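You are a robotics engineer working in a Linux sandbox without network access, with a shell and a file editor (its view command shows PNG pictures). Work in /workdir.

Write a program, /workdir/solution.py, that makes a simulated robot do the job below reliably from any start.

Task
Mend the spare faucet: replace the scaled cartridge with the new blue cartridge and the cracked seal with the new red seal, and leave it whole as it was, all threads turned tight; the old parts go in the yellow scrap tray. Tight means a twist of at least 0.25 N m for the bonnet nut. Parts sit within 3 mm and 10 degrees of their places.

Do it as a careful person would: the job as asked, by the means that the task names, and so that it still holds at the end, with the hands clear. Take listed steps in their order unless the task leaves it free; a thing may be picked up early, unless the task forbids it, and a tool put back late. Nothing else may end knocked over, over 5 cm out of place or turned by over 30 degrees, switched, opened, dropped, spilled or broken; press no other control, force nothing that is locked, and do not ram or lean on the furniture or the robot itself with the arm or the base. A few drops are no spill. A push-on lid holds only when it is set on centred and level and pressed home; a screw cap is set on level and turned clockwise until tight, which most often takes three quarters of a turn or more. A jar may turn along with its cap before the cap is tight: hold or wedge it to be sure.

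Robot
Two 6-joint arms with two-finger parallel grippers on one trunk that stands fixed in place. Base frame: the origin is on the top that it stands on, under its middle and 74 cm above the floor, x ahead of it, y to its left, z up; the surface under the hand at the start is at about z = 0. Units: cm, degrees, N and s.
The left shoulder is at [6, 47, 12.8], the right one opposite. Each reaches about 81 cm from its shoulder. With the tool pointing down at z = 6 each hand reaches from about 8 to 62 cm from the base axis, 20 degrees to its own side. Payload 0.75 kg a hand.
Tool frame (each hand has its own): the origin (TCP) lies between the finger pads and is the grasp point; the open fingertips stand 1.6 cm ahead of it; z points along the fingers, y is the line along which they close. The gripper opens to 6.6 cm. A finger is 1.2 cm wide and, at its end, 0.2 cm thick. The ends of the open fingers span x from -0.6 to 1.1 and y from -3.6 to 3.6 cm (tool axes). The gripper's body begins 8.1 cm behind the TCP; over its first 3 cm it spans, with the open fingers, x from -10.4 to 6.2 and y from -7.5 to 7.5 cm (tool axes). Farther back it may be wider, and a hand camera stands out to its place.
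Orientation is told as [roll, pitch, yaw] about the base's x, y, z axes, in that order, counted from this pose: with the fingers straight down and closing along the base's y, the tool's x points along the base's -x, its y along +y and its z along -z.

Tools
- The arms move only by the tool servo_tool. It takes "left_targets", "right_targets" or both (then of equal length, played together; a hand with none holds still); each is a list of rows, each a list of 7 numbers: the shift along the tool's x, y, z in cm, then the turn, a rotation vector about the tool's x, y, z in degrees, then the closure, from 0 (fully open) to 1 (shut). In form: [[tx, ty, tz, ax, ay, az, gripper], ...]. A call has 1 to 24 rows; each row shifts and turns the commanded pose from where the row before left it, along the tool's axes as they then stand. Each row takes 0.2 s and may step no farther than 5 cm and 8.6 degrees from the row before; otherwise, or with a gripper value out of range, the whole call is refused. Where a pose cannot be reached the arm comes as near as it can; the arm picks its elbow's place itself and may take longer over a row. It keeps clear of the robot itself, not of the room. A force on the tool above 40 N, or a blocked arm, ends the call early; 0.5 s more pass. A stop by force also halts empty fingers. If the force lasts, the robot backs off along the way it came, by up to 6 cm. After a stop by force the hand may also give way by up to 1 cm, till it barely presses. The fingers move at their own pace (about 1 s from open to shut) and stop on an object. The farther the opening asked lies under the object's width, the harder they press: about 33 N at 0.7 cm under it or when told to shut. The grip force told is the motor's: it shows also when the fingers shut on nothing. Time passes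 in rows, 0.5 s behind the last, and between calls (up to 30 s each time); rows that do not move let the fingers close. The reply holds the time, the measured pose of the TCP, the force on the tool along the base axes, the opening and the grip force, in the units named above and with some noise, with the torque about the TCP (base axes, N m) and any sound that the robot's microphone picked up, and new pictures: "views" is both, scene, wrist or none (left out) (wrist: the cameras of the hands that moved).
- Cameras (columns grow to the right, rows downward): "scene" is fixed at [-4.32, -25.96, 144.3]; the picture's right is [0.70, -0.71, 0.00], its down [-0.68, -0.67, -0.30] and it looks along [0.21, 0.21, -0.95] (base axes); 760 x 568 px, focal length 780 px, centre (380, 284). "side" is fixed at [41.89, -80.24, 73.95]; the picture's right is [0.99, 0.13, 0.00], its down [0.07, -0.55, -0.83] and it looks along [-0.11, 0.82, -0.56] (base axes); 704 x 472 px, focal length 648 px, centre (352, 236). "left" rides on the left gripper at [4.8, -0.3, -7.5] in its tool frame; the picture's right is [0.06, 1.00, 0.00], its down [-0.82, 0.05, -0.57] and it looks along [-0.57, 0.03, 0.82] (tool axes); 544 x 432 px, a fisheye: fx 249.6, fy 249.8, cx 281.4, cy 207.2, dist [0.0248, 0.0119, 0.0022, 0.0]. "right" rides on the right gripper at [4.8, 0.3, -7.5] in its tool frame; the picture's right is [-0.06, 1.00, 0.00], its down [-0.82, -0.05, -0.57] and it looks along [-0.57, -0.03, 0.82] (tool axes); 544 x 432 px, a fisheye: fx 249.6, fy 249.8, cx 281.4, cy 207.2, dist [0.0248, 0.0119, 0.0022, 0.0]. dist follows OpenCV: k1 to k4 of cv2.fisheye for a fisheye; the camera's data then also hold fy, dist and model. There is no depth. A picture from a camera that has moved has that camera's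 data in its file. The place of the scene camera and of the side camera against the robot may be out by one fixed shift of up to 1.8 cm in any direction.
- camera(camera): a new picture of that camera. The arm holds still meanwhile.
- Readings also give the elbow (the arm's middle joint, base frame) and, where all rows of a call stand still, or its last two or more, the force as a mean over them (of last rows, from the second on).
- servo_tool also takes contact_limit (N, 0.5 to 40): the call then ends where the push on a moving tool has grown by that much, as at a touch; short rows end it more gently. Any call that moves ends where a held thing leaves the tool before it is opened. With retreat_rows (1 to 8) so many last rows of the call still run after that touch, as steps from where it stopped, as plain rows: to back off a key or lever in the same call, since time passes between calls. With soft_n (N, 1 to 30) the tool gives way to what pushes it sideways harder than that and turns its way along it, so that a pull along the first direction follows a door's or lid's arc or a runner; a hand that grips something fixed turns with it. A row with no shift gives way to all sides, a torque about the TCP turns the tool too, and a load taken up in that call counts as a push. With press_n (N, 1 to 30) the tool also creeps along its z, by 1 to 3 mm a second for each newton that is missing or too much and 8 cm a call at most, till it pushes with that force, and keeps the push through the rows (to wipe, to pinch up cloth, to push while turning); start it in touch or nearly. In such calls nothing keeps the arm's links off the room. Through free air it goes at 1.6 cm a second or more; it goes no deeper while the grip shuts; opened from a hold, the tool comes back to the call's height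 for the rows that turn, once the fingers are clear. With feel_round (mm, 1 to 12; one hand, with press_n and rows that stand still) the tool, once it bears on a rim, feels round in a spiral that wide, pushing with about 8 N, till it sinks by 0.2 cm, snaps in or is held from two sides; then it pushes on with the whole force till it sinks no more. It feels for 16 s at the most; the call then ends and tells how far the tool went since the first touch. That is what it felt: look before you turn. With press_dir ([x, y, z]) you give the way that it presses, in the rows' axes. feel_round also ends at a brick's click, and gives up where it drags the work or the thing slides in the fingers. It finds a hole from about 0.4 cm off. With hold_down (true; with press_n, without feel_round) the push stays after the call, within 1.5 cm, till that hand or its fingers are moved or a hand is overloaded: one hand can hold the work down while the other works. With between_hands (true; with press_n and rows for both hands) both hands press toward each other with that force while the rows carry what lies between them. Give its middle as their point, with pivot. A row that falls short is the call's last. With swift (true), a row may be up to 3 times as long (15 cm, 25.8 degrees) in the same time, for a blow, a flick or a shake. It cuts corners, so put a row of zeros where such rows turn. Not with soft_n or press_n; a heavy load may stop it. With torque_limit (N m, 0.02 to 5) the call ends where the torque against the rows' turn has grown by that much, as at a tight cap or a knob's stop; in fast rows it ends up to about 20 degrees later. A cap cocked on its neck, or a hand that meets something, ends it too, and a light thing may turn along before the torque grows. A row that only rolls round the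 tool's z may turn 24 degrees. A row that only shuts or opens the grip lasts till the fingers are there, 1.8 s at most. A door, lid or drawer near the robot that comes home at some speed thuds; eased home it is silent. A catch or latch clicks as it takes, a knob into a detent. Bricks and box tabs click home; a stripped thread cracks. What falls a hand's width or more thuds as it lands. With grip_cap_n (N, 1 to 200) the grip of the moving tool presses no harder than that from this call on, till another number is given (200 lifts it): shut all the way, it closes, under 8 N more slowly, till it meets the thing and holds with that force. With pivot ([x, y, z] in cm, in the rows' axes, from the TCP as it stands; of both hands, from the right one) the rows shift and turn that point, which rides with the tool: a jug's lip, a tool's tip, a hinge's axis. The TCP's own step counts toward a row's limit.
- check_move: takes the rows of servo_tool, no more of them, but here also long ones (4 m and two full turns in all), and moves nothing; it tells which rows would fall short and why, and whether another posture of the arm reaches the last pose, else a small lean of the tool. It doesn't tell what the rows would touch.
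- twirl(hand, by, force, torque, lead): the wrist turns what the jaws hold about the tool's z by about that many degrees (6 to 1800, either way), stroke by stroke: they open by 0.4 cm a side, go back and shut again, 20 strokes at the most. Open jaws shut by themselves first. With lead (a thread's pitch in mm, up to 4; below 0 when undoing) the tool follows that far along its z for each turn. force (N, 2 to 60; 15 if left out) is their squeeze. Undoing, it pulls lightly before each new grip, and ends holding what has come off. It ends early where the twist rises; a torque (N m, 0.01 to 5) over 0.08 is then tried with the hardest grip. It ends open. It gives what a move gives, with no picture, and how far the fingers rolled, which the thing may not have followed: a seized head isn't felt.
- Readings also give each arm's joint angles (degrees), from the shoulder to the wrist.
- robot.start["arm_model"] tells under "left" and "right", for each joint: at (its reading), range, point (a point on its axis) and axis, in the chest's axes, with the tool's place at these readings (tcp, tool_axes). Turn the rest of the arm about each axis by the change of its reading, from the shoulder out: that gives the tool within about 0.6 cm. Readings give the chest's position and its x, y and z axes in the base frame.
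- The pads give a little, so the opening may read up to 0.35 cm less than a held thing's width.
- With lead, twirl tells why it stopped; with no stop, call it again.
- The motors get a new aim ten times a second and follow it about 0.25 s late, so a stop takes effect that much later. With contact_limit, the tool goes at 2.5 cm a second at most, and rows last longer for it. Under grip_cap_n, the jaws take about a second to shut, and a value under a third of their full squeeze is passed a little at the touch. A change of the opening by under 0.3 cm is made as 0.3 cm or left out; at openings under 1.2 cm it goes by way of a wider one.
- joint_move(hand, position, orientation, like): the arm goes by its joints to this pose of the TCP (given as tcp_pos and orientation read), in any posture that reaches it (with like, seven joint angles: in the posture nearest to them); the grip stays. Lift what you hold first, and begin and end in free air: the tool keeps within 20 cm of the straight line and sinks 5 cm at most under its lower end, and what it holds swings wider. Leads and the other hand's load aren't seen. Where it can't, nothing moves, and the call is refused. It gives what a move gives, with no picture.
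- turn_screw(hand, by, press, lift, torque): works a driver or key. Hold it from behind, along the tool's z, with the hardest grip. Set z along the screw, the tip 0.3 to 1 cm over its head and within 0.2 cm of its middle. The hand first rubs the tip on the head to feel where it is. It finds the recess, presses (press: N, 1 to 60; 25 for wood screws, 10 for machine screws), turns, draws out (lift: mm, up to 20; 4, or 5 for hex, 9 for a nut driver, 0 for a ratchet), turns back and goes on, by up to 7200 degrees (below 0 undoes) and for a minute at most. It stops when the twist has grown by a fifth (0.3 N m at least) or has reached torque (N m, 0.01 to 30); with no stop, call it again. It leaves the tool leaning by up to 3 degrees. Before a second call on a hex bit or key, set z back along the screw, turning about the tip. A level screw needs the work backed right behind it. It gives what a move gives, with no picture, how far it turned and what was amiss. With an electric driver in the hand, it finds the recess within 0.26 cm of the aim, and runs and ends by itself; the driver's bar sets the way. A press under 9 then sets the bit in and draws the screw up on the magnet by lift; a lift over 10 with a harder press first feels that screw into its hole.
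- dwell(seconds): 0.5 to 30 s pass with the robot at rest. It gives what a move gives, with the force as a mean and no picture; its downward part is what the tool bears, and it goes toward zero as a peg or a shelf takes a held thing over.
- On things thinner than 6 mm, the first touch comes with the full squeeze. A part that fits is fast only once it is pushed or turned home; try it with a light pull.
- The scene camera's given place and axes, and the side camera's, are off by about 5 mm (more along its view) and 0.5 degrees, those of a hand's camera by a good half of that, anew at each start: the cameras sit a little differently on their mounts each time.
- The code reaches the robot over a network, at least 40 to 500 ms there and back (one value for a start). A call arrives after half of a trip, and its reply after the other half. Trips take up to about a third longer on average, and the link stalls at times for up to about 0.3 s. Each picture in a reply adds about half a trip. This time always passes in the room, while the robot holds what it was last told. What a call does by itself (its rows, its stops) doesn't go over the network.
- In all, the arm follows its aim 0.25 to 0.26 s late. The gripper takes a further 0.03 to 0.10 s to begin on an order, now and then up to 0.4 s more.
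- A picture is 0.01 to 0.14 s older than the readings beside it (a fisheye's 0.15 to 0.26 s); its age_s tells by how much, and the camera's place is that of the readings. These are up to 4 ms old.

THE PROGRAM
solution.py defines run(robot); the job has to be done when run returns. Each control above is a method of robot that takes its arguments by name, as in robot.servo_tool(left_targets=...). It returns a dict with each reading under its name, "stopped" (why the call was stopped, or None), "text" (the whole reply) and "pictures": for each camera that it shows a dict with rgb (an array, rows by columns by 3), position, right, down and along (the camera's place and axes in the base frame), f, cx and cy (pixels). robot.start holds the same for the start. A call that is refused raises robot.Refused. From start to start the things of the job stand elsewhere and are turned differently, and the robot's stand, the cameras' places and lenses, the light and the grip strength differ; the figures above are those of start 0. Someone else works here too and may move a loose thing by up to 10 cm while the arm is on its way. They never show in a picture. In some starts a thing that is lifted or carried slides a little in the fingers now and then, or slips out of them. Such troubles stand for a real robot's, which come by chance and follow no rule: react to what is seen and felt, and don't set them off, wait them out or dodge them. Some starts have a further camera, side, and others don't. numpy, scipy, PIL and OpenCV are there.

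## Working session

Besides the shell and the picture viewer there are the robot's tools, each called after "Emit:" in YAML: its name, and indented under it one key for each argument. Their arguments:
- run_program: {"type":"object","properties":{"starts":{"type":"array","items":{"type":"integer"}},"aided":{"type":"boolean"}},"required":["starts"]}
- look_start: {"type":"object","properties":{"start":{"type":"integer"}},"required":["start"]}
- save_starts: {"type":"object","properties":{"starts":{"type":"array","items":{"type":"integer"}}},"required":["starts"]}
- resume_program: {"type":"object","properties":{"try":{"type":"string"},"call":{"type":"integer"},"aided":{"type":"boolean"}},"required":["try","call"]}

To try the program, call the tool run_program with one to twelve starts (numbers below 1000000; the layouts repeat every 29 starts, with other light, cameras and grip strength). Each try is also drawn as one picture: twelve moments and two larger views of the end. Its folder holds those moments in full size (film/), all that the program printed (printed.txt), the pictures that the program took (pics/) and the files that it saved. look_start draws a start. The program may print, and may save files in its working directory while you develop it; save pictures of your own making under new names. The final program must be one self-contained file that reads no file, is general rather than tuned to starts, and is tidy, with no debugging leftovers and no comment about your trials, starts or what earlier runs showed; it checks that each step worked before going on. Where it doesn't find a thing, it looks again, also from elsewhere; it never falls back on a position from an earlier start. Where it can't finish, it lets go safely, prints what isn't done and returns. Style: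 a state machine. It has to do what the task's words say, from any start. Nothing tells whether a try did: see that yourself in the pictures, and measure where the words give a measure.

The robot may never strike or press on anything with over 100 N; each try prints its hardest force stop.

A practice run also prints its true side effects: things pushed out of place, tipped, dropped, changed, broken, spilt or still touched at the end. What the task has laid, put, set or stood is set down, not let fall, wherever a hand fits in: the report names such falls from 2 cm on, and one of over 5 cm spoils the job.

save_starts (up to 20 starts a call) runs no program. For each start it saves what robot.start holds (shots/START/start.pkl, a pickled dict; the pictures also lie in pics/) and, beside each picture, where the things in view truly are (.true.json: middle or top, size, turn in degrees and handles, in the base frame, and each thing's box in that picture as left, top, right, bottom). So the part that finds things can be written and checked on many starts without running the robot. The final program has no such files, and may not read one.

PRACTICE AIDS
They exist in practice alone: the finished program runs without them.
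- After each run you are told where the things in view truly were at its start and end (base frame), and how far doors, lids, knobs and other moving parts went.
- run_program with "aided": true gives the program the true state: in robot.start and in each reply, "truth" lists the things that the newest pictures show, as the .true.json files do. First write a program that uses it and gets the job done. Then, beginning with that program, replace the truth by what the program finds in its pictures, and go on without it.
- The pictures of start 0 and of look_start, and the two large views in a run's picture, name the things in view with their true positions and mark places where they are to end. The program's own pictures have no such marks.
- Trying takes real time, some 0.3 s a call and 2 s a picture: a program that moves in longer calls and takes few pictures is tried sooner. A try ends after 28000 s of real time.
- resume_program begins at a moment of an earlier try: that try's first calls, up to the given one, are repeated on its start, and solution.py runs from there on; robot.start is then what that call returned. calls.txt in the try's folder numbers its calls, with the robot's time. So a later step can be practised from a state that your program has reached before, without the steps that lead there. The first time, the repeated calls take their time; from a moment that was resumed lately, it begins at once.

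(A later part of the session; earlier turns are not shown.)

```bash
cd /workdir; cat src/a_base.py src/b_solids.py
```

```text
"""Mends the spare faucet: strips it, scraps the old seal and cartridge, fits the new ones and builds it up again.

The hand cameras find everything by fitting the parts' known shapes to picture edges. Lengths are in cm."""
import copy
import re
from collections import Counter, namedtuple

import cv2
import numpy as np
from scipy.spatial import cKDTree

UP = np.array([0.0, 0.0, 1.0])
FULL_OPEN = 6.6


class Trouble(Exception):
    """A step did not work out."""


# ---------------------------------------------------------------- geometry

def vec(*values):
    return np.array(values, float)


def rot(v):
    return cv2.Rodrigues(np.asarray(v, float))[0]


def rot_vector(R):
    return cv2.Rodrigues(np.ascontiguousarray(R))[0].ravel()


def rot_y(degrees):
    return rot([0, np.radians(degrees), 0])


def rot_z(degrees):
    return rot([0, 0, np.radians(degrees)])


def nearest_rotation(M):
    u, _, v = np.linalg.svd(M)
    return u @ v


def unit(v):
    return v / (np.linalg.norm(v, axis=-1, keepdims=True) + 1e-9)


def wrap(degrees, period=360):
    return (degrees + period / 2) % period - period / 2


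def bearing(v):
    return np.degrees(np.arctan2(v[1], v[0]))


def level_length(v):
    return np.hypot(v[..., 0], v[..., 1])


def grid(*axes):
    return np.stack(np.meshgrid(*axes, indexing="ij"), -1).reshape(-1, len(axes)).astype(float)


def attitude(heading, lean=0.0):
    """Tool axes: fingers down, their tips swung by `lean` toward `heading`, the jaws closing level."""
    return rot_z(heading) @ rot_y(-lean) @ np.diag([-1.0, 1.0, -1.0])


class Pose(namedtuple("Pose", "p R")):
    """A position and three axes."""

    def __matmul__(self, other):
        return Pose(self.place(other.p), self.R @ other.R)

    def inverse(self):
        return Pose(-self.p @ self.R, self.R.T)

    def place(self, points):
        return points @ self.R.T + self.p

    def local(self, points):
        return (points - self.p) @ self.R

    def plus(self, shift):
        return Pose(self.p + shift, self.R)

    def changed(self, change):
        return Pose(self.p + change[:3], rot(change[3:]) @ self.R)

    def change_from(self, other):
        return np.r_[self.p - other.p, rot_vector(self.R @ other.R.T)]

    def at_height(self, z):
        return Pose(vec(self.p[0], self.p[1], z), self.R)

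    def back(self, distance):
        return self.plus(-distance * self.R[:, 2])

    @property
    def yaw(self):
        return bearing(self.R[:, 1]) - 90

    @property
    def tilt(self):
        return np.degrees(np.arccos(np.clip(self.R[2, 2], -1, 1)))


def upright(x=0.0, y=0.0, z=0.0, yaw=0.0):
    return Pose(vec(x, y, z), rot_z(yaw))


def read_pose(reply, side):
    roll, pitch, yaw = reply[side + "_orientation"]
    return Pose(vec(*reply[side + "_tcp_pos"]), rot_z(yaw) @ rot_y(pitch) @ rot([np.radians(roll), 0, 0]) @ attitude(0))


class Kinematics:
    """The arm's six turning joints, as robot.start describes them."""
    JOINTS = [0, 1, 3, 4, 5, 6]

    def __init__(self, start, side):
        model = start["arm_model"][side]
        chest = np.array(start["chest position"])
        self.home = np.radians(model["at"])[self.JOINTS]
        self.limits = np.radians(model["range"])[self.JOINTS]
        self.points = np.array(model["point"])[self.JOINTS] + chest
        self.axes = unit(np.array(model["axis"])[self.JOINTS])
        self.tool = Pose(np.array(model["tcp"]) + chest, nearest_rotation(np.array(model["tool_axes"]).T))

    def forward(self, q):
        """The tool's pose and its Jacobian."""
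        R, t, axes, points = np.eye(3), np.zeros(3), np.empty((6, 3)), np.empty((6, 3))
        for i in range(6):
            axes[i], points[i] = R @ self.axes[i], R @ self.points[i] + t
            R = R @ rot(self.axes[i] * (q[i] - self.home[i]))
            t = points[i] - R @ self.points[i]
        pose = Pose(t, R) @ self.tool
        return pose, np.vstack([np.cross(axes, pose.p - points).T, axes.T])

    def inverse(self, pose, q):
        """Joint angles near q for a pose, and by how much they miss it."""
        q, scale = np.array(q, float), vec(1, 1, 1, 20, 20, 20)
        for _ in range(30):
            now, J = self.forward(q)
            miss, J = scale * pose.change_from(now), scale[:, None] * J
            if np.abs(miss).max() < 2e-3:
                break
            step = np.linalg.solve(J.T @ J + 0.3 * np.eye(6), J.T @ miss)
            q += step * min(1.0, 0.4 / np.abs(step).max())
            q[2] = max(q[2], np.radians(14))
        return q, np.linalg.norm(miss)


# ---------------------------------------------------------------- pictures

def sample(image, uv):
    """Bilinear values of a picture at pixel positions of any shape; zero outside it."""
    flat = uv.reshape(-1, 2)
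    table = np.zeros((-(-max(len(flat), 1) // 1024) * 1024, 2), np.float32)
    table[:len(flat)] = np.clip(flat, -9, 9999)
    out = cv2.remap(image, table.reshape(-1, 1024, 2), None, cv2.INTER_LINEAR)
    return out.reshape(-1, *image.shape[2:])[:len(flat)].reshape(*uv.shape[:-1], *image.shape[2:])


def profiles(image, uv, normal, steps):
    return sample(image, uv[:, None] + steps[None, :, None] * normal[:, None])


def peak_centre(strength, steps):
    """Where along each profile its strongest rise lies, to a fraction of a pixel."""
    top = np.maximum(strength - 0.4 * strength.max(1, keepdims=True), 0) * (strength > 0)
    return (top * steps).sum(1) / (top.sum(1) + 1e-6)


# One finger's corners in the tool frame, y counted outward from its pad: back, tip, tip, pad's edge.
FINGER = np.array([[1.108, 1.6, -0.501], [0.876, 0.0, 1.614], [-0.161, 0.0, 1.617], [-0.722, 0.052, -1.141]])


class View:
    """One picture, the maps drawn from it, and its camera (axes: right, down, along)."""

    def __init__(self, picture):
        axes = np.array([picture["right"], picture["down"], picture["along"]], float).T
        self.pose = Pose(vec(*picture["position"]), nearest_rotation(axes))
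        self.focal = vec(picture["f"], picture.get("fy", picture["f"]))
        self.centre = vec(picture["cx"], picture["cy"]) - 0.5
        self.dist = picture.get("dist")
        self.rgb = np.asarray(picture["rgb"], np.float32)
        self.crisp, self.soft = (cv2.GaussianBlur(self.rgb, (0, 0), blur) for blur in (0.7, 1.0))
        red, green, blue = cv2.split(self.soft)
        self.value = np.maximum(np.maximum(red, green), blue)
        self.warmth = (red - blue) / (red + blue + 20)
        level = np.percentile(self.value[::6, ::6], 85)
        dark = (self.value < 22) | ((self.value < 0.3 * level) & (self.warmth < 0.25))
        self.lit = 1 - cv2.dilate(dark.astype(np.uint8), np.ones((5, 5), np.uint8)).astype(np.float32)
        gx, gy = (cv2.Sobel(self.soft, -1, *way, scale=0.125) for way in ((1, 0), (0, 1)))
        xx, yy, xy = (cv2.GaussianBlur((a * b).sum(-1), (0, 0), 0.8) for a, b in ((gx, gx), (gy, gy), (gx, gy)))
        self.noise = max(1.0, 1.5 * float(np.sqrt(np.percentile((xx + yy)[::4, ::4], 55))))
        self.grain = np.dstack([xx - yy, 2 * xy]) / (xx + yy + (1.5 * self.noise) ** 2)[..., None]
        self.clear = np.ones_like(self.value)

    def posed(self, pose):
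        """The same picture, with the camera's pose given in another frame."""
        other = copy.copy(self)
        other.pose = pose
        return other

    def mask_hand(self, mount, width):
        """Leaves out the fingers and the dark corners; `mount` is the camera's pose in the tool frame."""
        cv2.circle(self.clear, tuple(int(v) for v in self.centre), 480, 0.0, 400)
        for sign in (-1, 1):
            back, tip, heel, root = self.posed(mount).project((FINGER + [0, width / 2, 0]) * [1, sign, 1])
            shape = np.int32([back, tip, heel, root, 5 * root - 4 * heel, back + [600 * sign, 600], back + [600 * sign, 0]])
            cv2.fillPoly(self.clear, [shape], 0.0)
            cv2.polylines(self.clear, [shape], True, 0.0, 6)

    def _bend(self, angle):
        k, a = self.dist, angle * angle
        return 1 + a * (k[0] + a * (k[1] + a * (k[2] + a * k[3])))

    def project(self, points):
        X = self.pose.local(points)
        if self.dist is None:
            return X[..., :2] / np.maximum(X[..., 2:], 1e-3) * self.focal + self.centre
        radius = level_length(X) + 1e-9
        angle = np.arctan2(radius, X[..., 2])
        return X[..., :2] * (angle * self._bend(angle) / radius)[..., None] * self.focal + self.centre

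    def at_height(self, uv, z):
        """Where the rays through these pixels meet a level plane."""
        m = (np.asarray(uv, float) - self.centre) / self.focal
        radius = np.linalg.norm(m, axis=-1, keepdims=True) + 1e-9
        angle = np.arctan(radius)
        for _ in range(0 if self.dist is None else 8):
            angle = radius / self._bend(angle)
        rays = np.concatenate([m * np.sin(angle) / radius, np.cos(angle)], -1) @ self.pose.R.T
        return self.pose.p + rays * (z - self.pose.p[2]) / np.minimum(rays[..., 2:], -1e-3)

    def slope(self, points):
        """Pixels of the points, and how they move for each cm of shift."""
        uv = self.project(points)
        return uv, np.stack([self.project(points + 1e-3 * e) - uv for e in np.eye(3)], -1) * 1e3

    def edge_frame(self, points, tangents, outward):
        """Pixels of edge points, their outward normals in the picture, and how far they move along these per cm."""
        uv, slope = self.slope(points)
        along = unit(np.einsum("nij,nj->ni", slope, tangents))
        normal = np.c_[along[:, 1], -along[:, 0]]
        normal *= np.where(np.einsum("ni,nij,nj->n", normal, slope, outward) < 0, -1, 1)[:, None]
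        return uv, normal, np.einsum("ni,nij->nj", normal, slope)


def fit_mount(view, width):
    """For a view posed in the tool frame: the camera position at which the fingers' outline fits, and how well."""
    points, tangents, outward = [], [], []
    for sign in (-1, 1):
        corner = (FINGER + [0, width / 2, 0]) * [1, sign, 1]
        for a, b, t, out in ((1, 0, np.linspace(0.12, 1, 14), [1, 0, 1]), (1, 2, np.linspace(0.2, 0.8, 8), [0, -sign, 0]),
                             (2, 3, np.linspace(0.08, 1, 14), [0, -sign, 0])):
            points.append(corner[a] + t[:, None] * (corner[b] - corner[a]))
            tangents.append(np.tile(corner[b] - corner[a], (len(t), 1)))
            outward.append(np.tile(out, (len(t), 1)))
    points, tangents, outward = np.vstack(points), np.vstack(tangents), np.vstack(outward)
    normal, (uv, slope) = view.edge_frame(points, tangents, outward)[1], view.slope(points)
    span = np.arange(-0.8, 0.81, 0.08)
    shifts = grid(span, span, span[::2])
    moved = uv + (shifts @ slope.reshape(-1, 3).T).reshape(len(shifts), -1, 2)
    level = np.log(view.value + 15)
    inner = sample(level, moved - 2.5 * normal)
    score = np.clip(sample(level, moved + 2.5 * normal) - inner, -0.3, 0.7).sum(1) - 0.5 * inner.sum(1)
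    shift, steps = shifts[score.argmax()], np.arange(-4, 4.1, 0.5)
    for scale in (2.0, 0.8, 0.8):
        uv, normal, gain = view.edge_frame(points + shift, tangents, outward)
        grey = profiles(view.rgb, uv, normal, steps).mean(-1)
        miss = peak_centre(grey[:, 2:] - grey[:, :-2], steps[1:-1])
        weight = np.clip((grey[:, -3:] - grey[:, :3]).mean(1) / 25, 0, 1) ** 2 / (1 + (miss / scale) ** 2)
        shift = shift + np.linalg.solve(gain.T @ (gain * weight[:, None]) + np.eye(3), gain.T @ (weight * miss))
    return view.pose.p - shift, weight.mean()


# ---------------------------------------------------------------- solids and their edges

class Solid:
    """A rigid shape. Each row of `edges` is a point, its tangent, the normals of the two faces that meet
    there and 1 for a crease; `bulk` holds tests that tell which points lie inside."""

    def __init__(self, edges=np.zeros((0, 13)), bulk=()):
        self.edges, self.bulk = edges, list(bulk)

    def __add__(self, other):
        return Solid(np.vstack([self.edges, other.edges]), self.bulk + other.bulk)

    def moved(self, pose):
        edges = self.edges.copy()
        edges[:, :12] = (edges[:, :12].reshape(-1, 3) @ pose.R.T).reshape(-1, 12)
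        edges[:, :3] += pose.p
        return Solid(edges, [lambda X, test=test: test(pose.local(X)) for test in self.bulk])

    def hides(self, points, eye):
        ray = (eye - points)[:, None]
        X = points[:, None] + np.hstack([unit(ray) * (0.12 * 1.33 ** np.arange(12))[:, None], ray * np.linspace(0.2, 0.8, 10)[:, None]])
        return np.any([np.zeros(len(X), bool)] + [test(X).any(1) for test in self.bulk], 0)

    def outline(self, eye):
        """The rows of `edges` that show from `eye`."""
        ray = eye - self.edges[:, :3]
        one, other = (ray * self.edges[:, 6:9]).sum(1) > 0, (ray * self.edges[:, 9:12]).sum(1) > 0
        rows = self.edges[(one != other) | (one & (self.edges[:, 12] > 0))]
        return rows[~self.hides(rows[:, :3], eye)]


def turned(*profile, spacing=0.2, bore=0.0):
    """A solid about z, open below to the radius `bore`. The profile runs up the outside and in over the top:
    (radius, height, crease)."""
    r, z, crease = np.array(profile, float).T
    faces = np.vstack([[0, -1], unit(np.c_[np.diff(z), -np.diff(r)])])
    angle = np.arange(48) * np.pi / 24

    def ring(radial, axial, by=0.0):
        return np.c_[radial * np.cos(angle + by), radial * np.sin(angle + by), np.full(48, axial)]

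    rows = [np.c_[ring(bore, z[0]), ring(1, 0, np.pi / 2), ring(0, -1), ring(0, -1), np.ones(48)]] if bore else []
    for k in range(len(r) - 1):
        rim = np.c_[ring(r[k], z[k]), ring(1, 0, np.pi / 2), ring(*faces[k]), ring(*faces[k + 1]), np.full(48, crease[k])]
        rows.append(rim[::1 if r[k] > 1.15 else 2])
        count = round((z[k + 1] - z[k]) / spacing) if r[k + 1] > 0 else 0
        for t in (np.arange(count) + 0.5) / max(count, 1):
            rows.append(np.c_[ring(r[k] + t * (r[k + 1] - r[k]), z[k] + t * (z[k + 1] - z[k])),
                              ring(-faces[k + 1, 1], faces[k + 1, 0]), ring(*faces[k + 1], -np.pi / 48),
                              ring(*faces[k + 1], np.pi / 48), np.zeros(48)])
    top = z.argmax() + 1
    return Solid(np.vstack(rows), [lambda X: level_length(X) < np.interp(X[..., 2], z[:top], r[:top], 0, 0) - 0.04])


def block(x0, x1, y0, y1, z0, z1, spacing=0.2):
    middle, half = vec(x0 + x1, y0 + y1, z0 + z1) / 2, vec(x1 - x0, y1 - y0, z1 - z0) / 2
    axes, rows = np.eye(3), []
    for k in range(3):
        count = max(round(2 * half[k] / spacing), 1)
        for t in (2 * np.arange(count) + 1) / count - 1:
            rows += [[*middle + half * (t * axes[k] + a + b), *axes[k], *a, *b, 1]
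                     for a in (axes[k - 1], -axes[k - 1]) for b in (axes[k - 2], -axes[k - 2])]
    return Solid(np.array(rows), [lambda X: (np.abs(X - middle) < half - 0.04).all(-1)])


def doubt_of(shift, turn, arm=np.zeros(3)):
    """The square root of a pose's covariance: it may be off by these cm and degrees, and it turns
    about a point from which `arm` leads to its origin."""
    root = np.diag(np.r_[shift, np.radians(turn)])
    root[:3, 3:] = np.cross(root[3:, 3:], arm).T
    return root


def seen_edges(view, solid, pose, cover):
    """The solid's edge points that show in the view, counted from its origin, and their tangents."""
    rows = solid.outline(pose.local(view.pose.p))
    points = pose.place(rows[:, :3])
    clear = (sample(view.clear, view.project(points)) > 0.5) & ~cover.hides(points, view.pose.p)
    return points[clear] - pose.p, rows[clear, 3:6] @ pose.R.T


DRAWS = np.vstack([np.zeros(6), np.random.RandomState(0).randn(3000, 6)])


def scan_solid(view, solid, pose, doubt, cover=Solid(), count=2000):
    """Tries poses within the doubt; returns the one whose edges best run along the picture's, and how well."""
    points, tangents = seen_edges(view, solid, pose, cover)
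    if len(points) < 20:
        return pose, 0.0
    pick = np.linspace(0, len(points) - 1, min(len(points), 140)).astype(int)
    uv, slope = view.slope(pose.p + points[pick])
    along = unit(np.einsum("nij,nj->ni", slope, tangents[pick]))
    across = np.c_[along[:, 1] ** 2 - along[:, 0] ** 2, -2 * along[:, 0] * along[:, 1]]
    slope = np.concatenate([slope, np.cross(points[pick, None], slope)], -1).reshape(-1, 6) @ doubt
    draws = 1.2 * DRAWS[:count]
    for narrow in (0.3, 0.1, 0.0):
        moved = uv + (draws @ slope.T).reshape(len(draws), -1, 2)
        score = np.einsum("knc,nc->k", sample(view.grain, moved), across) / (len(pick) + 10)
        best = np.argsort(0.004 * (draws ** 2).sum(1) - score)[:count // 100]
        draws = (draws[best, None] + narrow * DRAWS[:30]).reshape(-1, 6)
    return pose.changed(doubt @ draws[0]), float(score[best[0]])


def fit_solid(view, solid, pose, doubt, cover=Solid(), start=None):
    """The pose near the given one at which the solid's edges fit best, and the share of them that is seen there."""
    given, prior = pose, np.linalg.inv(doubt @ doubt.T)
    pose = start or scan_solid(view, solid, pose, doubt, cover)[0]
    for reach in (3.5, 2.5, 1.8, 1.5):
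        points, tangents = seen_edges(view, solid, pose, cover)
        if len(points) < 20:
            return given, 0.0
        uv, normal, gain = view.edge_frame(points + pose.p, tangents, np.cross(tangents, view.pose.p - pose.p))
        steps = np.arange(-reach - 1.5, reach + 1.6, 0.5)
        colour = profiles(view.crisp, uv, normal, steps)
        rise = np.linalg.norm(colour[:, 2:] - colour[:, :-2], axis=-1)
        left, here, right = rise[:, :-2], rise[:, 1:-1], rise[:, 2:]
        peaks = (here >= left) * (here > right) * here / (here + 3 * view.noise)
        best = np.arange(len(uv)), (peaks * np.exp(-0.5 * (steps[2:-2] / reach) ** 2)).argmax(1)
        found = steps[2:-2][best[1]] + 0.25 * np.clip((right - left)[best] / ((2 * here - left - right)[best] + 1e-6), -1, 1)
        trust = np.clip(2.5 * peaks[best] - 0.6, 0, 1)
        J, change, step = np.c_[gain, np.cross(points, gain)], pose.change_from(given), np.zeros(6)
        for _ in range(4):
            miss = found - J @ step
            weight = 0.3 * trust / (1 + (miss / (0.6 * reach)) ** 2) ** 2
            step = np.linalg.solve(J.T @ (J * weight[:, None]) + prior, J.T @ (weight * found) - prior @ change)
        pose = pose.changed(step)
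    return pose, float((trust * (np.abs(miss) < 0.8)).sum() / (len(miss) + 10))


# Each shape stands on its origin. The cartridge's lug points along x, the spout and the lever's handle against it.
NUT = turned((2.27, 0, 1), (2.27, 2.7, 1), (1.14, 2.7, 1), (1.14, 0, 0), bore=1.93)
DOME = turned((2.64, 0, 1), (2.64, 3.42, 0), (1.81, 4.21, 0), (1.24, 4.21, 1), (1.24, 0, 0), bore=2.4)
SEAL = turned((1.51, 0, 1), (1.51, 0.4, 1), (1.03, 0.4, 1), (1.03, 0, 0))
LEVER = turned((1.48, 0, 1), (1.48, 2.1, 0), (1.21, 2.4, 1), (0, 2.4, 0)) + block(-7.8, -0.9, -0.9, 0.9, 1.54, 2.17)
CARTRIDGE = (turned((1.51, 0, 1), (1.51, 3.79, 1), (0, 3.79, 0)) + turned((0.96, 3.79, 1), (0.96, 4.93, 1), (0, 4.93, 0))
             + block(-0.45, 0.45, -0.45, 0.45, 4.93, 7.5, spacing=0.11))
LUG = block(1.4, 1.81, -0.28, 0.28, 2.05, 3.04, spacing=0.1)
BODY = (turned((3.39, 3.7, 1), (3.39, 4.0, 1), (0, 4.0, 0)) + turned((2.64, 4.0, 1), (2.64, 9.89, 1), (0, 9.89, 0))
        + turned((1.86, 9.89, 1), (1.86, 11.27, 1), (1.56, 11.27, 1), (1.56, 0, 0))
        + turned((1.15, 2.0, 0), (1.15, 9.02, 1), (0, 9.02, 0)).moved(Pose(vec(0, 0, 6.56), rot_y(-79.2))))
TRAY = block(-4.9, 4.9, -6.37, 6.37, 0, 2.5)
```

```bash
cd /workdir; for s in 2 4 9 15 16 18 28 11 13 21 0 8; do echo "=== start $s"; awk '/^###### scrap_seal/{on=1} /^###### scrap_cart/{on=0} on' runs/010_start$s/dbg.txt | grep -E "^==|TROUBLE|######|TEXT|held|gauge" | head -14 | cut -c1-230; done
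```

```text
=== start 2
###### scrap_seal 1 t 151.8 #92
== seized cracked seal t 167.3 #102 l [ 0.88 -0.98 14.52] h-59 l30 w 0.66 F [4.1, -6.3, -0.6] 0.04
== seized cracked seal t 172.7 #107 l [ 0.43 -0.55 14.18] h-59 l30 w 2.43 F [4.2, -5.3, -0.2] 0.0
   TEXT #108 ['stopped in row 6 (left hand): the held thing left the tool; the commanded pose is now the measured one']
TROUBLE scrap_seal the cracked seal slipped from the hand
###### scrap_seal 2 t 175.0 #108
== find cracked seal t 176.2 #109 l [ 0.41 -0.51 15.58] h-59 l31 w 3.87 F [-0.7, -0.3, -0.6] 0.0
  gauge cracked seal 0.60 [ 0.02  0.1  12.31] tilt 1.1 T [ 0.   0.1 12.3] -1/0
== seized cracked seal t 187.5 #118 l [ 0.63 -0.84 13.91] h-59 l29 w 2.31 F [-7.1, 12.0, -0.5] 0.01
== seized cracked seal t 192.1 #123 l [ 0.27 -0.36 13.8 ] h-59 l29 w 2.88 F [2.2, -2.1, -0.2] 0.02
== seized cracked seal t 198.7 #130 l [ 0.47 -0.86 13.88] h-59 l29 w 2.31 F [-4.1, 6.9, 0.5] 0.03
== seized cracked seal t 203.7 #135 l [ 0.41 -0.39 13.87] h-59 l30 w 2.88 F [9.6, -16.2, 0.7] -0.01
== seized cracked seal t 209.1 #141 l [ 0.4  -0.59 13.66] h-59 l29 w 2.82 F [3.9, -6.1, 6.2] 0.0
  held cracked seal 0.55 [-0.07  0.24 13.77] tilt 0.3 slid [-0.08  0.   -0.09] T [-0.1  0.2 13.8] -2/1
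=== start 4
###### scrap_seal 1 t 167.6 #93
== seized cracked seal t 179.3 #101 l [ 0.46 -0.86 13.74] h-55 l28 w 2.65 F [-3.8, 3.4, 0.2] -0.02
  held cracked seal 0.52 [-0.21  0.06 13.87] tilt 0.5 slid [-0.02 -0.02 -0.06] T [-0.1  0.2 13.9] 0/3
  gauge scaled cartridge 0.50 [ 0.   -0.02  8.4 ] tilt 0.7 T [-0.05  0.    8.5 ] 0/0
  held cracked seal 0.56 [-0.09  0.11 17.2 ] tilt 2.3 slid [-0.02  0.   -0.05] T [ 0.   0.2 17.1] 0/3
== pulled off t 183.9 #104 l [ 0.53 -0.73 18.71] h-55 l31 w 2.55 F [1.1, -3.3, -5.0] 0.01
  held cracked seal 0.62 [ 7.78 20.21  8.65] tilt 0.2 slid [-0.   -0.   -0.01] T [ 7.8 20.2  8.5] 24/1
   TEXT #112 ['stopped in row 1 (left hand): the held thing left the tool; the commanded pose is now the measured one']
TROUBLE scrap_seal the cracked seal slipped from the hand
###### scrap_seal 2 t 195.0 #112
== find cracked seal t 196.7 #113 l [ 9.57 19.7   3.39] h-29 l29 w 4.03 F [-0.8, -0.6, 0.6] 0.01
=== start 9
###### scrap_seal 1 t 182.0 #88
== seized cracked seal t 200.0 #100 l [ 0.43 -0.87 13.98] h-63 l30 w 2.3 F [2.0, -6.2, 0.6] 0.03
== seized cracked seal t 210.2 #107 l [ 0.38 -0.75 14.07] h-63 l31 w 2.38 F [4.1, -8.6, 1.0] -0.04
== seized cracked seal t 216.0 #111 l [ 0.1  -0.24 13.78] h-63 l29 w 2.92 F [2.9, -6.8, 0.0] -0.05
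== seized cracked seal t 222.8 #116 l [ 0.36 -0.67 13.81] h-62 l30 w 2.73 F [-4.6, 8.5, 0.9] 0.03
  held cracked seal 0.56 [-0.06  0.16 13.98] tilt 1.4 slid [ 0.04  0.01 -0.11] T [ 0.   0.2 14. ] -2/1
  gauge scaled cartridge 0.54 [ 0.02 -0.01  8.43] tilt 0.6 T [0.05 0.01 8.5 ] -2/0
  held cracked seal 0.59 [-0.1   0.28 17.06] tilt 1.8 slid [ 0.01  0.   -0.04] T [-0.1  0.3 17. ] -2/1
== pulled off t 228.0 #119 l [ 0.3  -0.52 18.56] h-63 l31 w 2.69 F [0.9, -2.0, -5.5] -0.03
   TEXT #121 ['heard: thud', 'stopped in row 7 (left hand): the held thing left the tool; the commanded pose is now the measured one']
TROUBLE scrap_seal the cracked seal slipped from the hand
###### scrap_seal 2 t 232.1 #121
== find cracked seal t 233.7 #122 l [ 5.47 22.18 20.92] h-40 l11 w 4.13 F [0.8, -1.3, 0.2] 0.01
=== start 15
###### scrap_seal 1 t 142.4 #81
== seized cracked seal t 152.4 #88 l [ 0.65 -0.78 13.72] h-51 l29 w 2.7 F [-2.1, 0.6, 2.8] -0.04
  held cracked seal 0.63 [ 0.    0.22 13.91] tilt 1.4 slid [-0.02  0.02 -0.08] T [ 0.   0.2 13.9] 0/2
  gauge scaled cartridge 0.59 [ 0.02 -0.01  8.41] tilt 0.5 T [0.05 0.   8.5 ] -1/0
  held cracked seal 0.68 [ 0.    0.24 17.15] tilt 2.1 slid [ 0.   -0.   -0.02] T [ 0.   0.2 17.1] 0/2
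== pulled off t 156.8 #91 l [ 0.61 -0.55 18.57] h-51 l31 w 2.7 F [0.5, -1.5, -5.0] 0.05
  held cracked seal 0.65 [ 8.32 19.94  8.38] tilt 0.3 slid [ 0.    0.   -0.02] T [ 8.4 20.   8.4] 27/0
   TEXT #98 ['stopped in row 2 (left hand): the held thing left the tool; the commanded pose is now the measured one']
TROUBLE scrap_seal the cracked seal slipped from the hand
###### scrap_seal 2 t 166.6 #98
== find cracked seal t 168.0 #99 l [ 9.19 19.26  3.16] h-24 l30 w 4.05 F [0.4, 0.7, 1.7] -0.03
=== start 16
###### scrap_seal 1 t 166.0 #92
== seized cracked seal t 178.9 #101 l [ 0.39 -0.74 14.18] h-63 l29 w 2.27 F [1.5, -3.3, -0.1] 0.0
== seized cracked seal t 185.3 #107 l [ 0.25 -0.59 13.92] h-64 l30 w 2.62 F [3.5, -5.9, 0.3] -0.03
   TEXT #108 ['stopped in row 6 (left hand): the held thing left the tool; the commanded pose is now the measured one']
TROUBLE scrap_seal the cracked seal slipped from the hand
###### scrap_seal 2 t 188.0 #108
== find cracked seal t 189.3 #109 l [-0.02 -0.62 15.78] h-64 l32 w 3.98 F [1.8, -3.5, 1.9] 0.0
  gauge cracked seal 0.42 [-0.35  0.45 11.92] tilt 1.9 T [ 0.   0.  12.3] 1/0
== seized cracked seal t 202.2 #119 l [ 0.54 -0.8  13.63] h-63 l30 w 2.62 F [2.5, -3.8, -0.3] 0.03
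  held cracked seal 0.51 [ 0.1   0.2  13.89] tilt 0.3 slid [-0.12  0.03 -0.14] T [ 0.1  0.2 13.9] 1/2
  gauge scaled cartridge 0.51 [0.03 0.   8.45] tilt 0.5 T [0.05 0.09 8.5 ] 2/0
  held cracked seal 0.58 [ 0.1   0.35 16.82] tilt 0.3 slid [ 0.    0.   -0.05] T [ 0.   0.3 16.8] 1/2
== pulled off t 206.6 #122 l [ 0.54 -0.59 18.2 ] h-63 l31 w 2.62 F [1.3, -2.3, -5.1] 0.03
  held cracked seal 0.60 [ 7.08 20.29  8.28] tilt 1.0 slid [ 0.   -0.   -0.09] T [ 7.2 20.2  8.2] 54/2
=== start 18
###### scrap_seal 1 t 147.0 #83
== seized cracked seal t 159.7 #93 l [ 0.53 -0.8  13.84] h-58 l29 w 2.46 F [2.1, -3.3, 0.2] 0.03
   TEXT #94 ['stopped in row 6 (left hand): the held thing left the tool; the commanded pose is now the measured one']
TROUBLE scrap_seal the cracked seal slipped from the hand
###### scrap_seal 2 t 162.3 #94
== find cracked seal t 163.7 #95 l [ 0.45 -0.87 15.59] h-58 l31 w 3.86 F [2.1, -4.1, 1.3] 0.01
  gauge cracked seal 0.39 [-0.12  0.25 12.63] tilt 0.2 T [ 0.1  0.  12.3] 4/0
TROUBLE scrap_seal the cracked seal is not to be found
###### scrap_seal 3 t 201.8 #122
== find cracked seal t 201.8 #122 l [-4.12 -7.69 21.38] h-66 l24 w 6.56 F [9.7, -22.3, 7.7] -0.03
  gauge cracked seal 0.39 [-0.1   0.2  12.62] tilt 0.2 T [ 0.1  0.  12.3] 4/0
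TROUBLE scrap_seal the cracked seal is not to be found
###### scrap_seal 4 t 240.0 #149
== find cracked seal t 240.0 #149 l [-3.81 -7.68 21.2 ] h-65 l24 w 6.56 F [-7.9, 17.3, -7.1] 0.0
=== start 28
###### scrap_seal 1 t 142.0 #85
== seized cracked seal t 155.6 #95 l [ 0.37 -0.99 14.44] h-63 l30 w 0.7 F [3.2, -6.6, 0.1] 0.01
== seized cracked seal t 162.3 #102 l [ 0.26 -0.54 13.76] h-62 l30 w 2.77 F [1.9, -5.3, -0.3] 0.04
  held cracked seal 0.65 [-0.1   0.16 13.9 ] tilt 2.5 slid [ 0.02  0.03 -0.08] T [-0.1  0.2 13.9] 3/2
  gauge scaled cartridge 0.60 [-0.    0.01  8.45] tilt 0.1 T [-0.05  0.1   8.5 ] 0/0
  held cracked seal 0.69 [-0.11  0.18 17.17] tilt 2.9 slid [ 0.01  0.   -0.04] T [-0.1  0.2 17.1] 3/2
== pulled off t 166.4 #105 l [ 0.2  -0.49 18.71] h-62 l32 w 2.77 F [1.2, -2.4, -5.7] -0.01
  held cracked seal 0.74 [ 6.79 20.25  8.16] tilt 0.7 slid [ 0.02 -0.   -0.03] T [ 7.  20.1  8.1] 55/1
TROUBLE scrap_seal the cracked seal slipped from the hand
###### scrap_seal 2 t 175.3 #112
== find cracked seal t 176.5 #113 l [ 7.75 18.92  3.22] h-11 l30 w 4.07 F [-1.8, -0.3, 8.6] -0.23
=== start 11
###### scrap_seal 1 t 159.2 #86
== seized cracked seal t 173.9 #97 l [ 0.42 -0.78 13.76] h-63 l29 w 2.64 F [4.2, -8.1, 0.0] 0.02
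  held cracked seal 0.62 [-0.11  0.27 14.13] tilt 1.9 slid [ 0.06  0.   -0.05] T [-0.1  0.2 14.1] 1/2
  gauge scaled cartridge 0.58 [0.01 0.   8.41] tilt 0.2 T [-0.05  0.1   8.5 ] 1/0
  held cracked seal 0.56 [-0.1   0.49 17.13] tilt 2.6 slid [ 0.01 -0.   -0.02] T [-0.1  0.4 17. ] 1/2
== pulled off t 178.4 #100 l [ 0.32 -0.39 18.58] h-63 l31 w 2.64 F [1.1, -2.4, -5.0] 0.03
  held cracked seal 0.67 [ 6.8  19.97  8.41] tilt 1.0 slid [ 0.01  0.   -0.02] T [ 7.  19.8  8.4] 53/0
== down cracked seal t 191.6 #110 l [ 8.35 19.78  3.21] h-11 l29 w 2.55 F [-2.0, 2.4, 4.7] 0.0
=== start 13
###### scrap_seal 1 t 154.4 #79
== seized cracked seal t 171.2 #90 l [ 0.39 -0.89 13.58] h-61 l29 w 2.69 F [7.6, -13.6, 0.2] -0.01
  held cracked seal 0.64 [-0.12 -0.01 14.13] tilt 0.3 slid [-0.1   0.02 -0.12] T [-0.2  0.1 14.2] 1/2
  gauge scaled cartridge 0.61 [-0.   -0.01  8.42] tilt 0.5 T [-0.05 -0.    8.5 ] 1/0
  held cracked seal 0.66 [-0.17  0.04 17.27] tilt 0.9 slid [ 0.   -0.   -0.07] T [-0.2  0.2 17.3] 1/2
== pulled off t 175.9 #93 l [ 0.26 -0.77 18.55] h-61 l31 w 2.69 F [0.7, -2.3, -5.2] 0.02
  held cracked seal 0.70 [ 7.2  20.35  8.84] tilt 2.0 slid [ 0.   -0.01 -0.09] T [ 7.1 20.4  8.7] 51/2
== down cracked seal t 186.6 #101 l [ 8.2  19.46  3.3 ] h-12 l30 w 2.69 F [-4.6, 5.1, 4.0] -0.04
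=== start 21
###### scrap_seal 1 t 154.5 #92
== seized cracked seal t 171.0 #105 l [ 0.54 -0.83 13.64] h-61 l30 w 2.57 F [6.3, -10.7, -0.2] 0.04
  held cracked seal 0.54 [ 0.12  0.09 14.19] tilt 1.0 slid [-0.04  0.02 -0.09] T [ 0.1  0.1 14.2] 4/2
  gauge scaled cartridge 0.56 [0.03 0.   8.4 ] tilt 0.3 T [ 0.15 -0.1   8.5 ] -1/0
  held cracked seal 0.59 [ 0.08  0.27 17.12] tilt 1.4 slid [ 0.01  0.01 -0.05] T [ 0.   0.2 17.1] 4/2
== pulled off t 174.9 #108 l [ 0.52 -0.62 18.59] h-61 l32 w 2.57 F [0.5, -2.2, -5.2] 0.0
  held cracked seal 0.63 [ 7.18 20.01  8.97] tilt 1.8 slid [ 0.   -0.   -0.08] T [ 7.3 19.9  8.9] 55/1
== down cracked seal t 184.4 #116 l [ 8.57 19.63  3.27] h-11 l30 w 2.48 F [2.6, -1.6, 6.3] 0.15
=== start 0
###### scrap_seal 1 t 173.7 #88
== seized cracked seal t 188.3 #97 l [ 0.46 -0.92 13.68] h-52 l29 w 2.56 F [-0.8, 1.4, 0.6] 0.0
  held cracked seal 0.41 [-0.23 -0.09 13.75] tilt 0.8 slid [-0.01  0.   -0.11] T [-0.2  0.1 13.8] -1/2
  gauge scaled cartridge 0.45 [-0.01 -0.03  8.42] tilt 0.3 T [ 0.05 -0.    8.5 ] 1/0
  held cracked seal 0.52 [-0.39 -0.03 17.26] tilt 2.0 slid [-0.  -0.  -0.1] T [-0.3  0.1 17.2] -1/2
== pulled off t 193.6 #100 l [ 0.24 -0.85 18.66] h-52 l31 w 2.56 F [-0.2, -0.4, -6.5] 0.0
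  held cracked seal 0.60 [ 8.02 20.09  8.1 ] tilt 0.1 slid [ 0.01 -0.   -0.04] T [ 8.1 20.2  8.1] 27/0
== down cracked seal t 204.9 #108 l [ 9.4  19.49  3.29] h-24 l30 w 2.53 F [-3.0, 2.5, 6.7] 0.06
=== start 8
###### scrap_seal 1 t 142.6 #83
== seized cracked seal t 153.2 #91 l [ 0.63 -0.41 14.1 ] h-64 l29 w 2.2 F [2.6, -5.8, 0.7] -0.02
== seized cracked seal t 157.8 #96 l [ 0.49  0.04 13.87] h-63 l29 w 2.88 F [2.8, -6.6, -0.1] -0.02
== seized cracked seal t 162.7 #101 l [ 0.8  -0.55 13.97] h-63 l30 w 2.08 F [-1.9, 4.9, -0.3] 0.01
== seized cracked seal t 166.6 #105 l [ 0.43  0.1  13.68] h-64 l29 w 2.88 F [4.2, -8.8, 0.7] 0.03
== seized cracked seal t 173.3 #112 l [ 0.57 -0.41 13.96] h-64 l30 w 2.29 F [-0.2, 2.5, 0.6] -0.01
== seized cracked seal t 179.6 #119 l [ 0.35 -0.02 13.89] h-64 l30 w 2.88 F [4.0, -9.7, 0.3] -0.02
TROUBLE scrap_seal the cracked seal does not come off alone
###### scrap_seal 2 t 180.6 #120
== seized cracked seal t 188.1 #126 l [ 0.65 -0.6  13.86] h-63 l30 w 2.11 F [-3.5, 5.5, -0.2] -0.05
== seized cracked seal t 193.5 #132 l [ 0.55 -0.22 14.1 ] h-63 l30 w 2.39 F [2.7, -5.3, 0.1] -0.04
== seized cracked seal t 199.1 #138 l [ 0.43  0.21 13.97] h-64 l30 w 2.91 F [0.2, -0.3, 0.2] 0.04
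== seized cracked seal t 205.2 #145 l [ 0.53 -0.23 13.89] h-63 l30 w 2.64 F [-3.8, 6.9, 0.0] -0.02
  held cracked seal 0.53 [ 0.08  0.59 13.97] tilt 2.0 slid [ 0.08 -0.03 -0.04] T [ 0.1  0.6 13.9] -13/2
```

```bash
cd /workdir; for s in 2 28 8; do echo "=== start $s"; awk '/^###### scrap_seal/{on=1} /^###### scrap_cart/{on=0} on' runs/010_start$s/dbg.txt | grep -E "^==|TROUBLE|######|settle|faucet 0|marks" | head -42 | cut -c1-150; done
```

```text
=== start 2
###### scrap_seal 1 t 151.8 #92
  marks left [133  48   0] change [-0.33  0.08 -0.07] [-0.46  0.39 -0.22] surprise 1.5
  faucet 0.58 [0.04 0.02] 0.1 shift [0.03 0.06 0.06] T [0. 0.] 0
  marks left [66 48  0] change [-0.09 -0.05 -0.1 ] [-0.05 -0.14 -0.1 ] surprise 0.3
  faucet 0.52 [0.06 0.04] 0.3 shift [-0.01  0.02  0.06] T [0. 0.] 0
  settle [-0.1   0.27  0.42] [-0.18  0.18  0.23]
  settle [-0.08  0.2   0.5 ] [-0.29 -0.21  0.05]
  settle [-0.06  0.1   0.34] [-0.11 -0.1  -0.13]
  settle [-0.05 -0.12  0.17] [-0.65 -0.35 -0.42]
  marks left [47 41  0] change [ 0.11  0.05 -0.04] [ 0.08 -0.11  0.29] surprise 1.0
  faucet 0.51 [0.12 0.01] 0.2 shift [0.01 0.04 0.02] T [0. 0.] 0
  settle [-0.07 -0.   -0.12] [-0.4  -0.09  0.09]
== seized cracked seal t 167.3 #102 l [ 0.88 -0.98 14.52] h-59 l30 w 0.66 F [4.1, -6.3, -0.6] 0.04
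  marks left [55 40  0] change [-0.16 -0.    0.1 ] [ 0.03  0.15 -0.11] surprise 1.6
  faucet 0.46 [0.07 0.06] 0.1 shift [-0.03  0.09  0.07] T [0. 0.] 0
  settle [-0.32  0.54 -0.81] [ 0.64  0.33 -0.06]
  settle [ 0.11 -0.1   0.25] [-0.38 -0.19  0.53]
  settle [-0.   -0.03 -0.08] [-0.21 -0.01 -0.02]
== seized cracked seal t 172.7 #107 l [ 0.43 -0.55 14.18] h-59 l30 w 2.43 F [4.2, -5.3, -0.2] 0.0
TROUBLE scrap_seal the cracked seal slipped from the hand
###### scrap_seal 2 t 175.0 #108
== find cracked seal t 176.2 #109 l [ 0.41 -0.51 15.58] h-59 l31 w 3.87 F [-0.7, -0.3, -0.6] 0.0
  marks left [122  47   0] change [0.01 0.01 0.01] [-0.05 -0.05 -0.07] surprise 0.0
  faucet 0.50 [0.05 0.04] -0.1 shift [ 0.06  0.02 -0.02] T [0. 0.] 0
  marks left [133  47   0] change [ 0.01  0.   -0.01] [ 0.02 -0.01 -0.04] surprise 0.0
  faucet 0.55 [0.01 0.05] 0.2 shift [0.03 0.06 0.03] T [0. 0.] 0
  marks left [74 49  0] change [-0.05 -0.06 -0.08] [-0.06 -0.07 -0.09] surprise 0.2
  faucet 0.48 [0.03 0.05] 0.3 shift [-0.01  0.02  0.03] T [0. 0.] 0
  settle [-0.14  0.05  0.04] [ 0.06  0.03 -0.25]
  settle [-0.12  0.16 -0.13] [-0.21  0.08 -0.09]
  settle [ 0.14  0.06 -0.02] [-0.63 -0.66  0.48]
  settle [-0.03 -0.   -0.03] [-0.49 -0.68  0.24]
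  marks left [46 42  0] change [-0.06 -0.01 -0.01] [ 0.01  0.03 -0.05] surprise 0.2
  faucet 0.41 [0.09 0.07] 0.4 shift [-0.04  0.04  0.04] T [0. 0.] 0
  settle [ 0.08  0.04 -0.01] [-0.5  -0.71  0.43]
== seized cracked seal t 187.5 #118 l [ 0.63 -0.84 13.91] h-59 l29 w 2.31 F [-7.1, 12.0, -0.5] 0.01
  marks left [47 41  0] change [0.03 0.01 0.  ] [ 0.02 -0.06  0.11] surprise 0.1
  faucet 0.43 [0.07 0.08] 0.4 shift [-0.08  0.02  0.05] T [0. 0.] 0
  settle [-0.29  0.31  0.03] [-0.66 -0.56 -0.16]
  settle [-0.15  0.09  0.46] [-0.14 -0.25 -0.13]
  settle [-0.02 -0.04  0.07] [-0.16  0.16  0.08]
== seized cracked seal t 192.1 #123 l [ 0.27 -0.36 13.8 ] h-59 l29 w 2.88 F [2.2, -2.1, -0.2] 0.02
=== start 28
###### scrap_seal 1 t 142.0 #85
  marks left [142  48   0] change [ 0.    0.05 -0.04] [0.08 0.13 0.18] surprise 0.1
  faucet 0.62 [-0.01  0.01] 0.3 shift [-0.01 -0.    0.01] T [0. 0.] 0
  marks left [85 43  0] change [-0.06 -0.   -0.01] [ 0.11 -0.03 -0.18] surprise 0.3
  faucet 0.52 [-0.    0.01] 0.1 shift [-0.04  0.03  0.03] T [0. 0.] 0
  settle [-0.1   0.48 -0.16] [ 0.78 -0.03 -0.11]
  settle [-0.16  0.36 -0.11] [0.27 0.43 0.35]
  settle [ 0.06 -0.02  0.28] [-0.03 -0.16 -0.1 ]
  settle [ 0.01 -0.07  0.07] [-0.44  0.06  0.2 ]
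  marks left [46 41  0] change [-0.02 -0.07 -0.18] [0.1  0.17 0.04] surprise 1.0
  faucet 0.48 [0.01 0.14] -0.1 shift [-0.07 -0.06  0.05] T [0. 0.] 0
  settle [0.04 0.06 0.29] [-0.54 -0.1  -0.05]
  settle [0.04 0.12 0.13] [-0.01  0.19  0.01]
  settle [ 0.02 -0.05 -0.  ] [-0.11 -0.12  0.04]
== seized cracked seal t 155.6 #95 l [ 0.37 -0.99 14.44] h-63 l30 w 0.7 F [3.2, -6.6, 0.1] 0.01
  marks left [61 38  0] change [0.04 0.04 0.15] [-0.11 -0.29 -0.14] surprise 0.9
  faucet 0.45 [-0.    0.06] 0.2 shift [-0.07 -0.03 -0.03] T [0. 0.] 0
  settle [-0.17  0.31 -0.83] [0.46 0.35 0.47]
  settle [ 0.04 -0.17  0.31] [-0.05  0.03 -0.06]
  settle [ 0.11 -0.17  0.32] [-0.27  0.04  0.19]
  settle [-0.06 -0.09 -0.04] [ 0.14 -0.18 -0.22]
== seized cracked seal t 162.3 #102 l [ 0.26 -0.54 13.76] h-62 l30 w 2.77 F [1.9, -5.3, -0.3] 0.04
  marks left [67 42  0] change [-0.01 -0.   -0.01] [-0.04  0.06  0.03] surprise 0.0
  marks left [111  42   0] change [0.01 0.01 0.01] [-0.02  0.01 -0.03] surprise 0.0
== pulled off t 166.4 #105 l [ 0.2  -0.49 18.71] h-62 l32 w 2.77 F [1.2, -2.4, -5.7] -0.01
  marks left [54  6 48] change [-0.   -0.03  0.05] [-0.21  0.02 -0.03] surprise 0.2
  marks left [48 42 14] change [-0.19  0.08  0.01] [-0.3   0.38  0.48] surprise 1.5
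  settle [ 0.06  0.1  -0.17] [ 0.2   0.24 -0.31]
TROUBLE scrap_seal the cracked seal slipped from the hand
###### scrap_seal 2 t 175.3 #112
== find cracked seal t 176.5 #113 l [ 7.75 18.92  3.22] h-11 l30 w 4.07 F [-1.8, -0.3, 8.6] -0.23
  marks left [45  0 19] change [ 0.12  0.09 -0.02] [ 0.3  -0.35 -0.92] surprise 1.5
=== start 8
###### scrap_seal 1 t 142.6 #83
  marks left [145  49   0] change [-0.01  0.04 -0.02] [0.12 0.08 0.01] surprise 0.0
  faucet 0.62 [0.26 0.55] 2.9 shift [-0.05 -0.01 -0.  ] T [0.3  0.58] 3
  marks left [81 42  0] change [ 0.   -0.03 -0.01] [-0.01 -0.02 -0.04] surprise 0.0
  faucet 0.55 [0.27 0.56] 2.8 shift [-0.06 -0.02  0.01] T [0.3  0.58] 3
  settle [-0.02  0.02  0.37] [-0.52 -0.32 -0.21]
  settle [-0.07  0.1   0.34] [-0.34 -0.03  0.08]
  settle [-0.07  0.14  0.01] [0.13 0.15 0.02]
  settle [ 0.08 -0.07 -0.02] [-0.47 -0.21  0.06]
  marks left [48 38  0] change [ 0.04 -0.02 -0.  ] [-0.09 -0.04  0.01] surprise 0.1
  faucet 0.47 [0.26 0.56] 2.8 shift [-0.06 -0.01  0.01] T [0.3  0.58] 3
  settle [ 0.03 -0.04 -0.03] [-0.38 -0.16  0.09]
== seized cracked seal t 153.2 #91 l [ 0.63 -0.41 14.1 ] h-64 l29 w 2.2 F [2.6, -5.8, 0.7] -0.02
  marks left [51 39  0] change [-0.02  0.    0.  ] [ 0.    0.01 -0.01] surprise 0.0
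  faucet 0.46 [0.27 0.55] 2.9 shift [-0.07 -0.02 -0.02] T [0.3  0.58] 3
  settle [-0.08  0.36 -0.33] [ 0.05 -0.12  0.16]
  settle [-0.04  0.11  0.05] [-0.18  0.06  0.07]
  settle [ 0.07 -0.04  0.01] [-0.32 -0.31 -0.16]
== seized cracked seal t 157.8 #96 l [ 0.49  0.04 13.87] h-63 l29 w 2.88 F [2.8, -6.6, -0.1] -0.02
  marks left [51 39  0] change [-0.03  0.   -0.01] [0.02 0.05 0.01] surprise 0.0
  faucet 0.43 [0.26 0.55] 2.9 shift [-0.06 -0.02 -0.03] T [0.3  0.58] 3
  settle [ 0.15 -0.34 -0.09] [-0.21 -0.58 -0.49]
  settle [ 0.05 -0.21 -0.04] [-0.4   0.57  0.4 ]
  settle [0.06 0.06 0.01] [-0.06 -0.02  0.13]
== seized cracked seal t 162.7 #101 l [ 0.8  -0.55 13.97] h-63 l30 w 2.08 F [-1.9, 4.9, -0.3] 0.01
  marks left [51 38  0] change [ 0.01 -0.01 -0.01] [-0.03 -0.05 -0.03] surprise 0.0
  faucet 0.43 [0.26 0.54] 3.0 shift [-0.06  0.   -0.01] T [0.3  0.58] 3
  settle [-0.32  0.55 -0.15] [ 0.51  0.08 -0.24]
  settle [-0.04 -0.04  0.1 ] [-0.24  0.21  0.35]
== seized cracked seal t 166.6 #105 l [ 0.43  0.1  13.68] h-64 l29 w 2.88 F [4.2, -8.8, 0.7] 0.03
  marks left [47 41  0] change [0.   0.   0.02] [-0.02  0.    0.03] surprise 0.0
  faucet 0.42 [0.27 0.54] 2.9 shift [-0.07 -0.01 -0.02] T [0.3  0.58] 3
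  settle [ 0.11 -0.35  0.07] [-0.46  0.64  0.78]
  settle [ 0.19 -0.11  0.1 ] [-0.02 -0.36  0.08]
  settle [-0.06  0.09 -0.04] [ 0.44 -0.17 -0.29]
  settle [-0.16  0.1  -0.21] [0.02 0.55 0.09]
== seized cracked seal t 173.3 #112 l [ 0.57 -0.41 13.96] h-64 l30 w 2.29 F [-0.2, 2.5, 0.6] -0.01
  marks left [49 39  0] change [-0.01  0.01 -0.  ] [ 0.04  0.01 -0.06] surprise 0.0
  faucet 0.46 [0.26 0.53] 2.9 shift [-0.06 -0.01 -0.03] T [0.3  0.58] 3
  settle [-0.11  0.43 -0.1 ] [-0.07  0.02  0.08]
  settle [-0.05  0.19 -0.04] [ 0.17 -0.15  0.24]
  settle [-0.14 -0.08  0.08] [-0.21 -0.14 -0.38]
```

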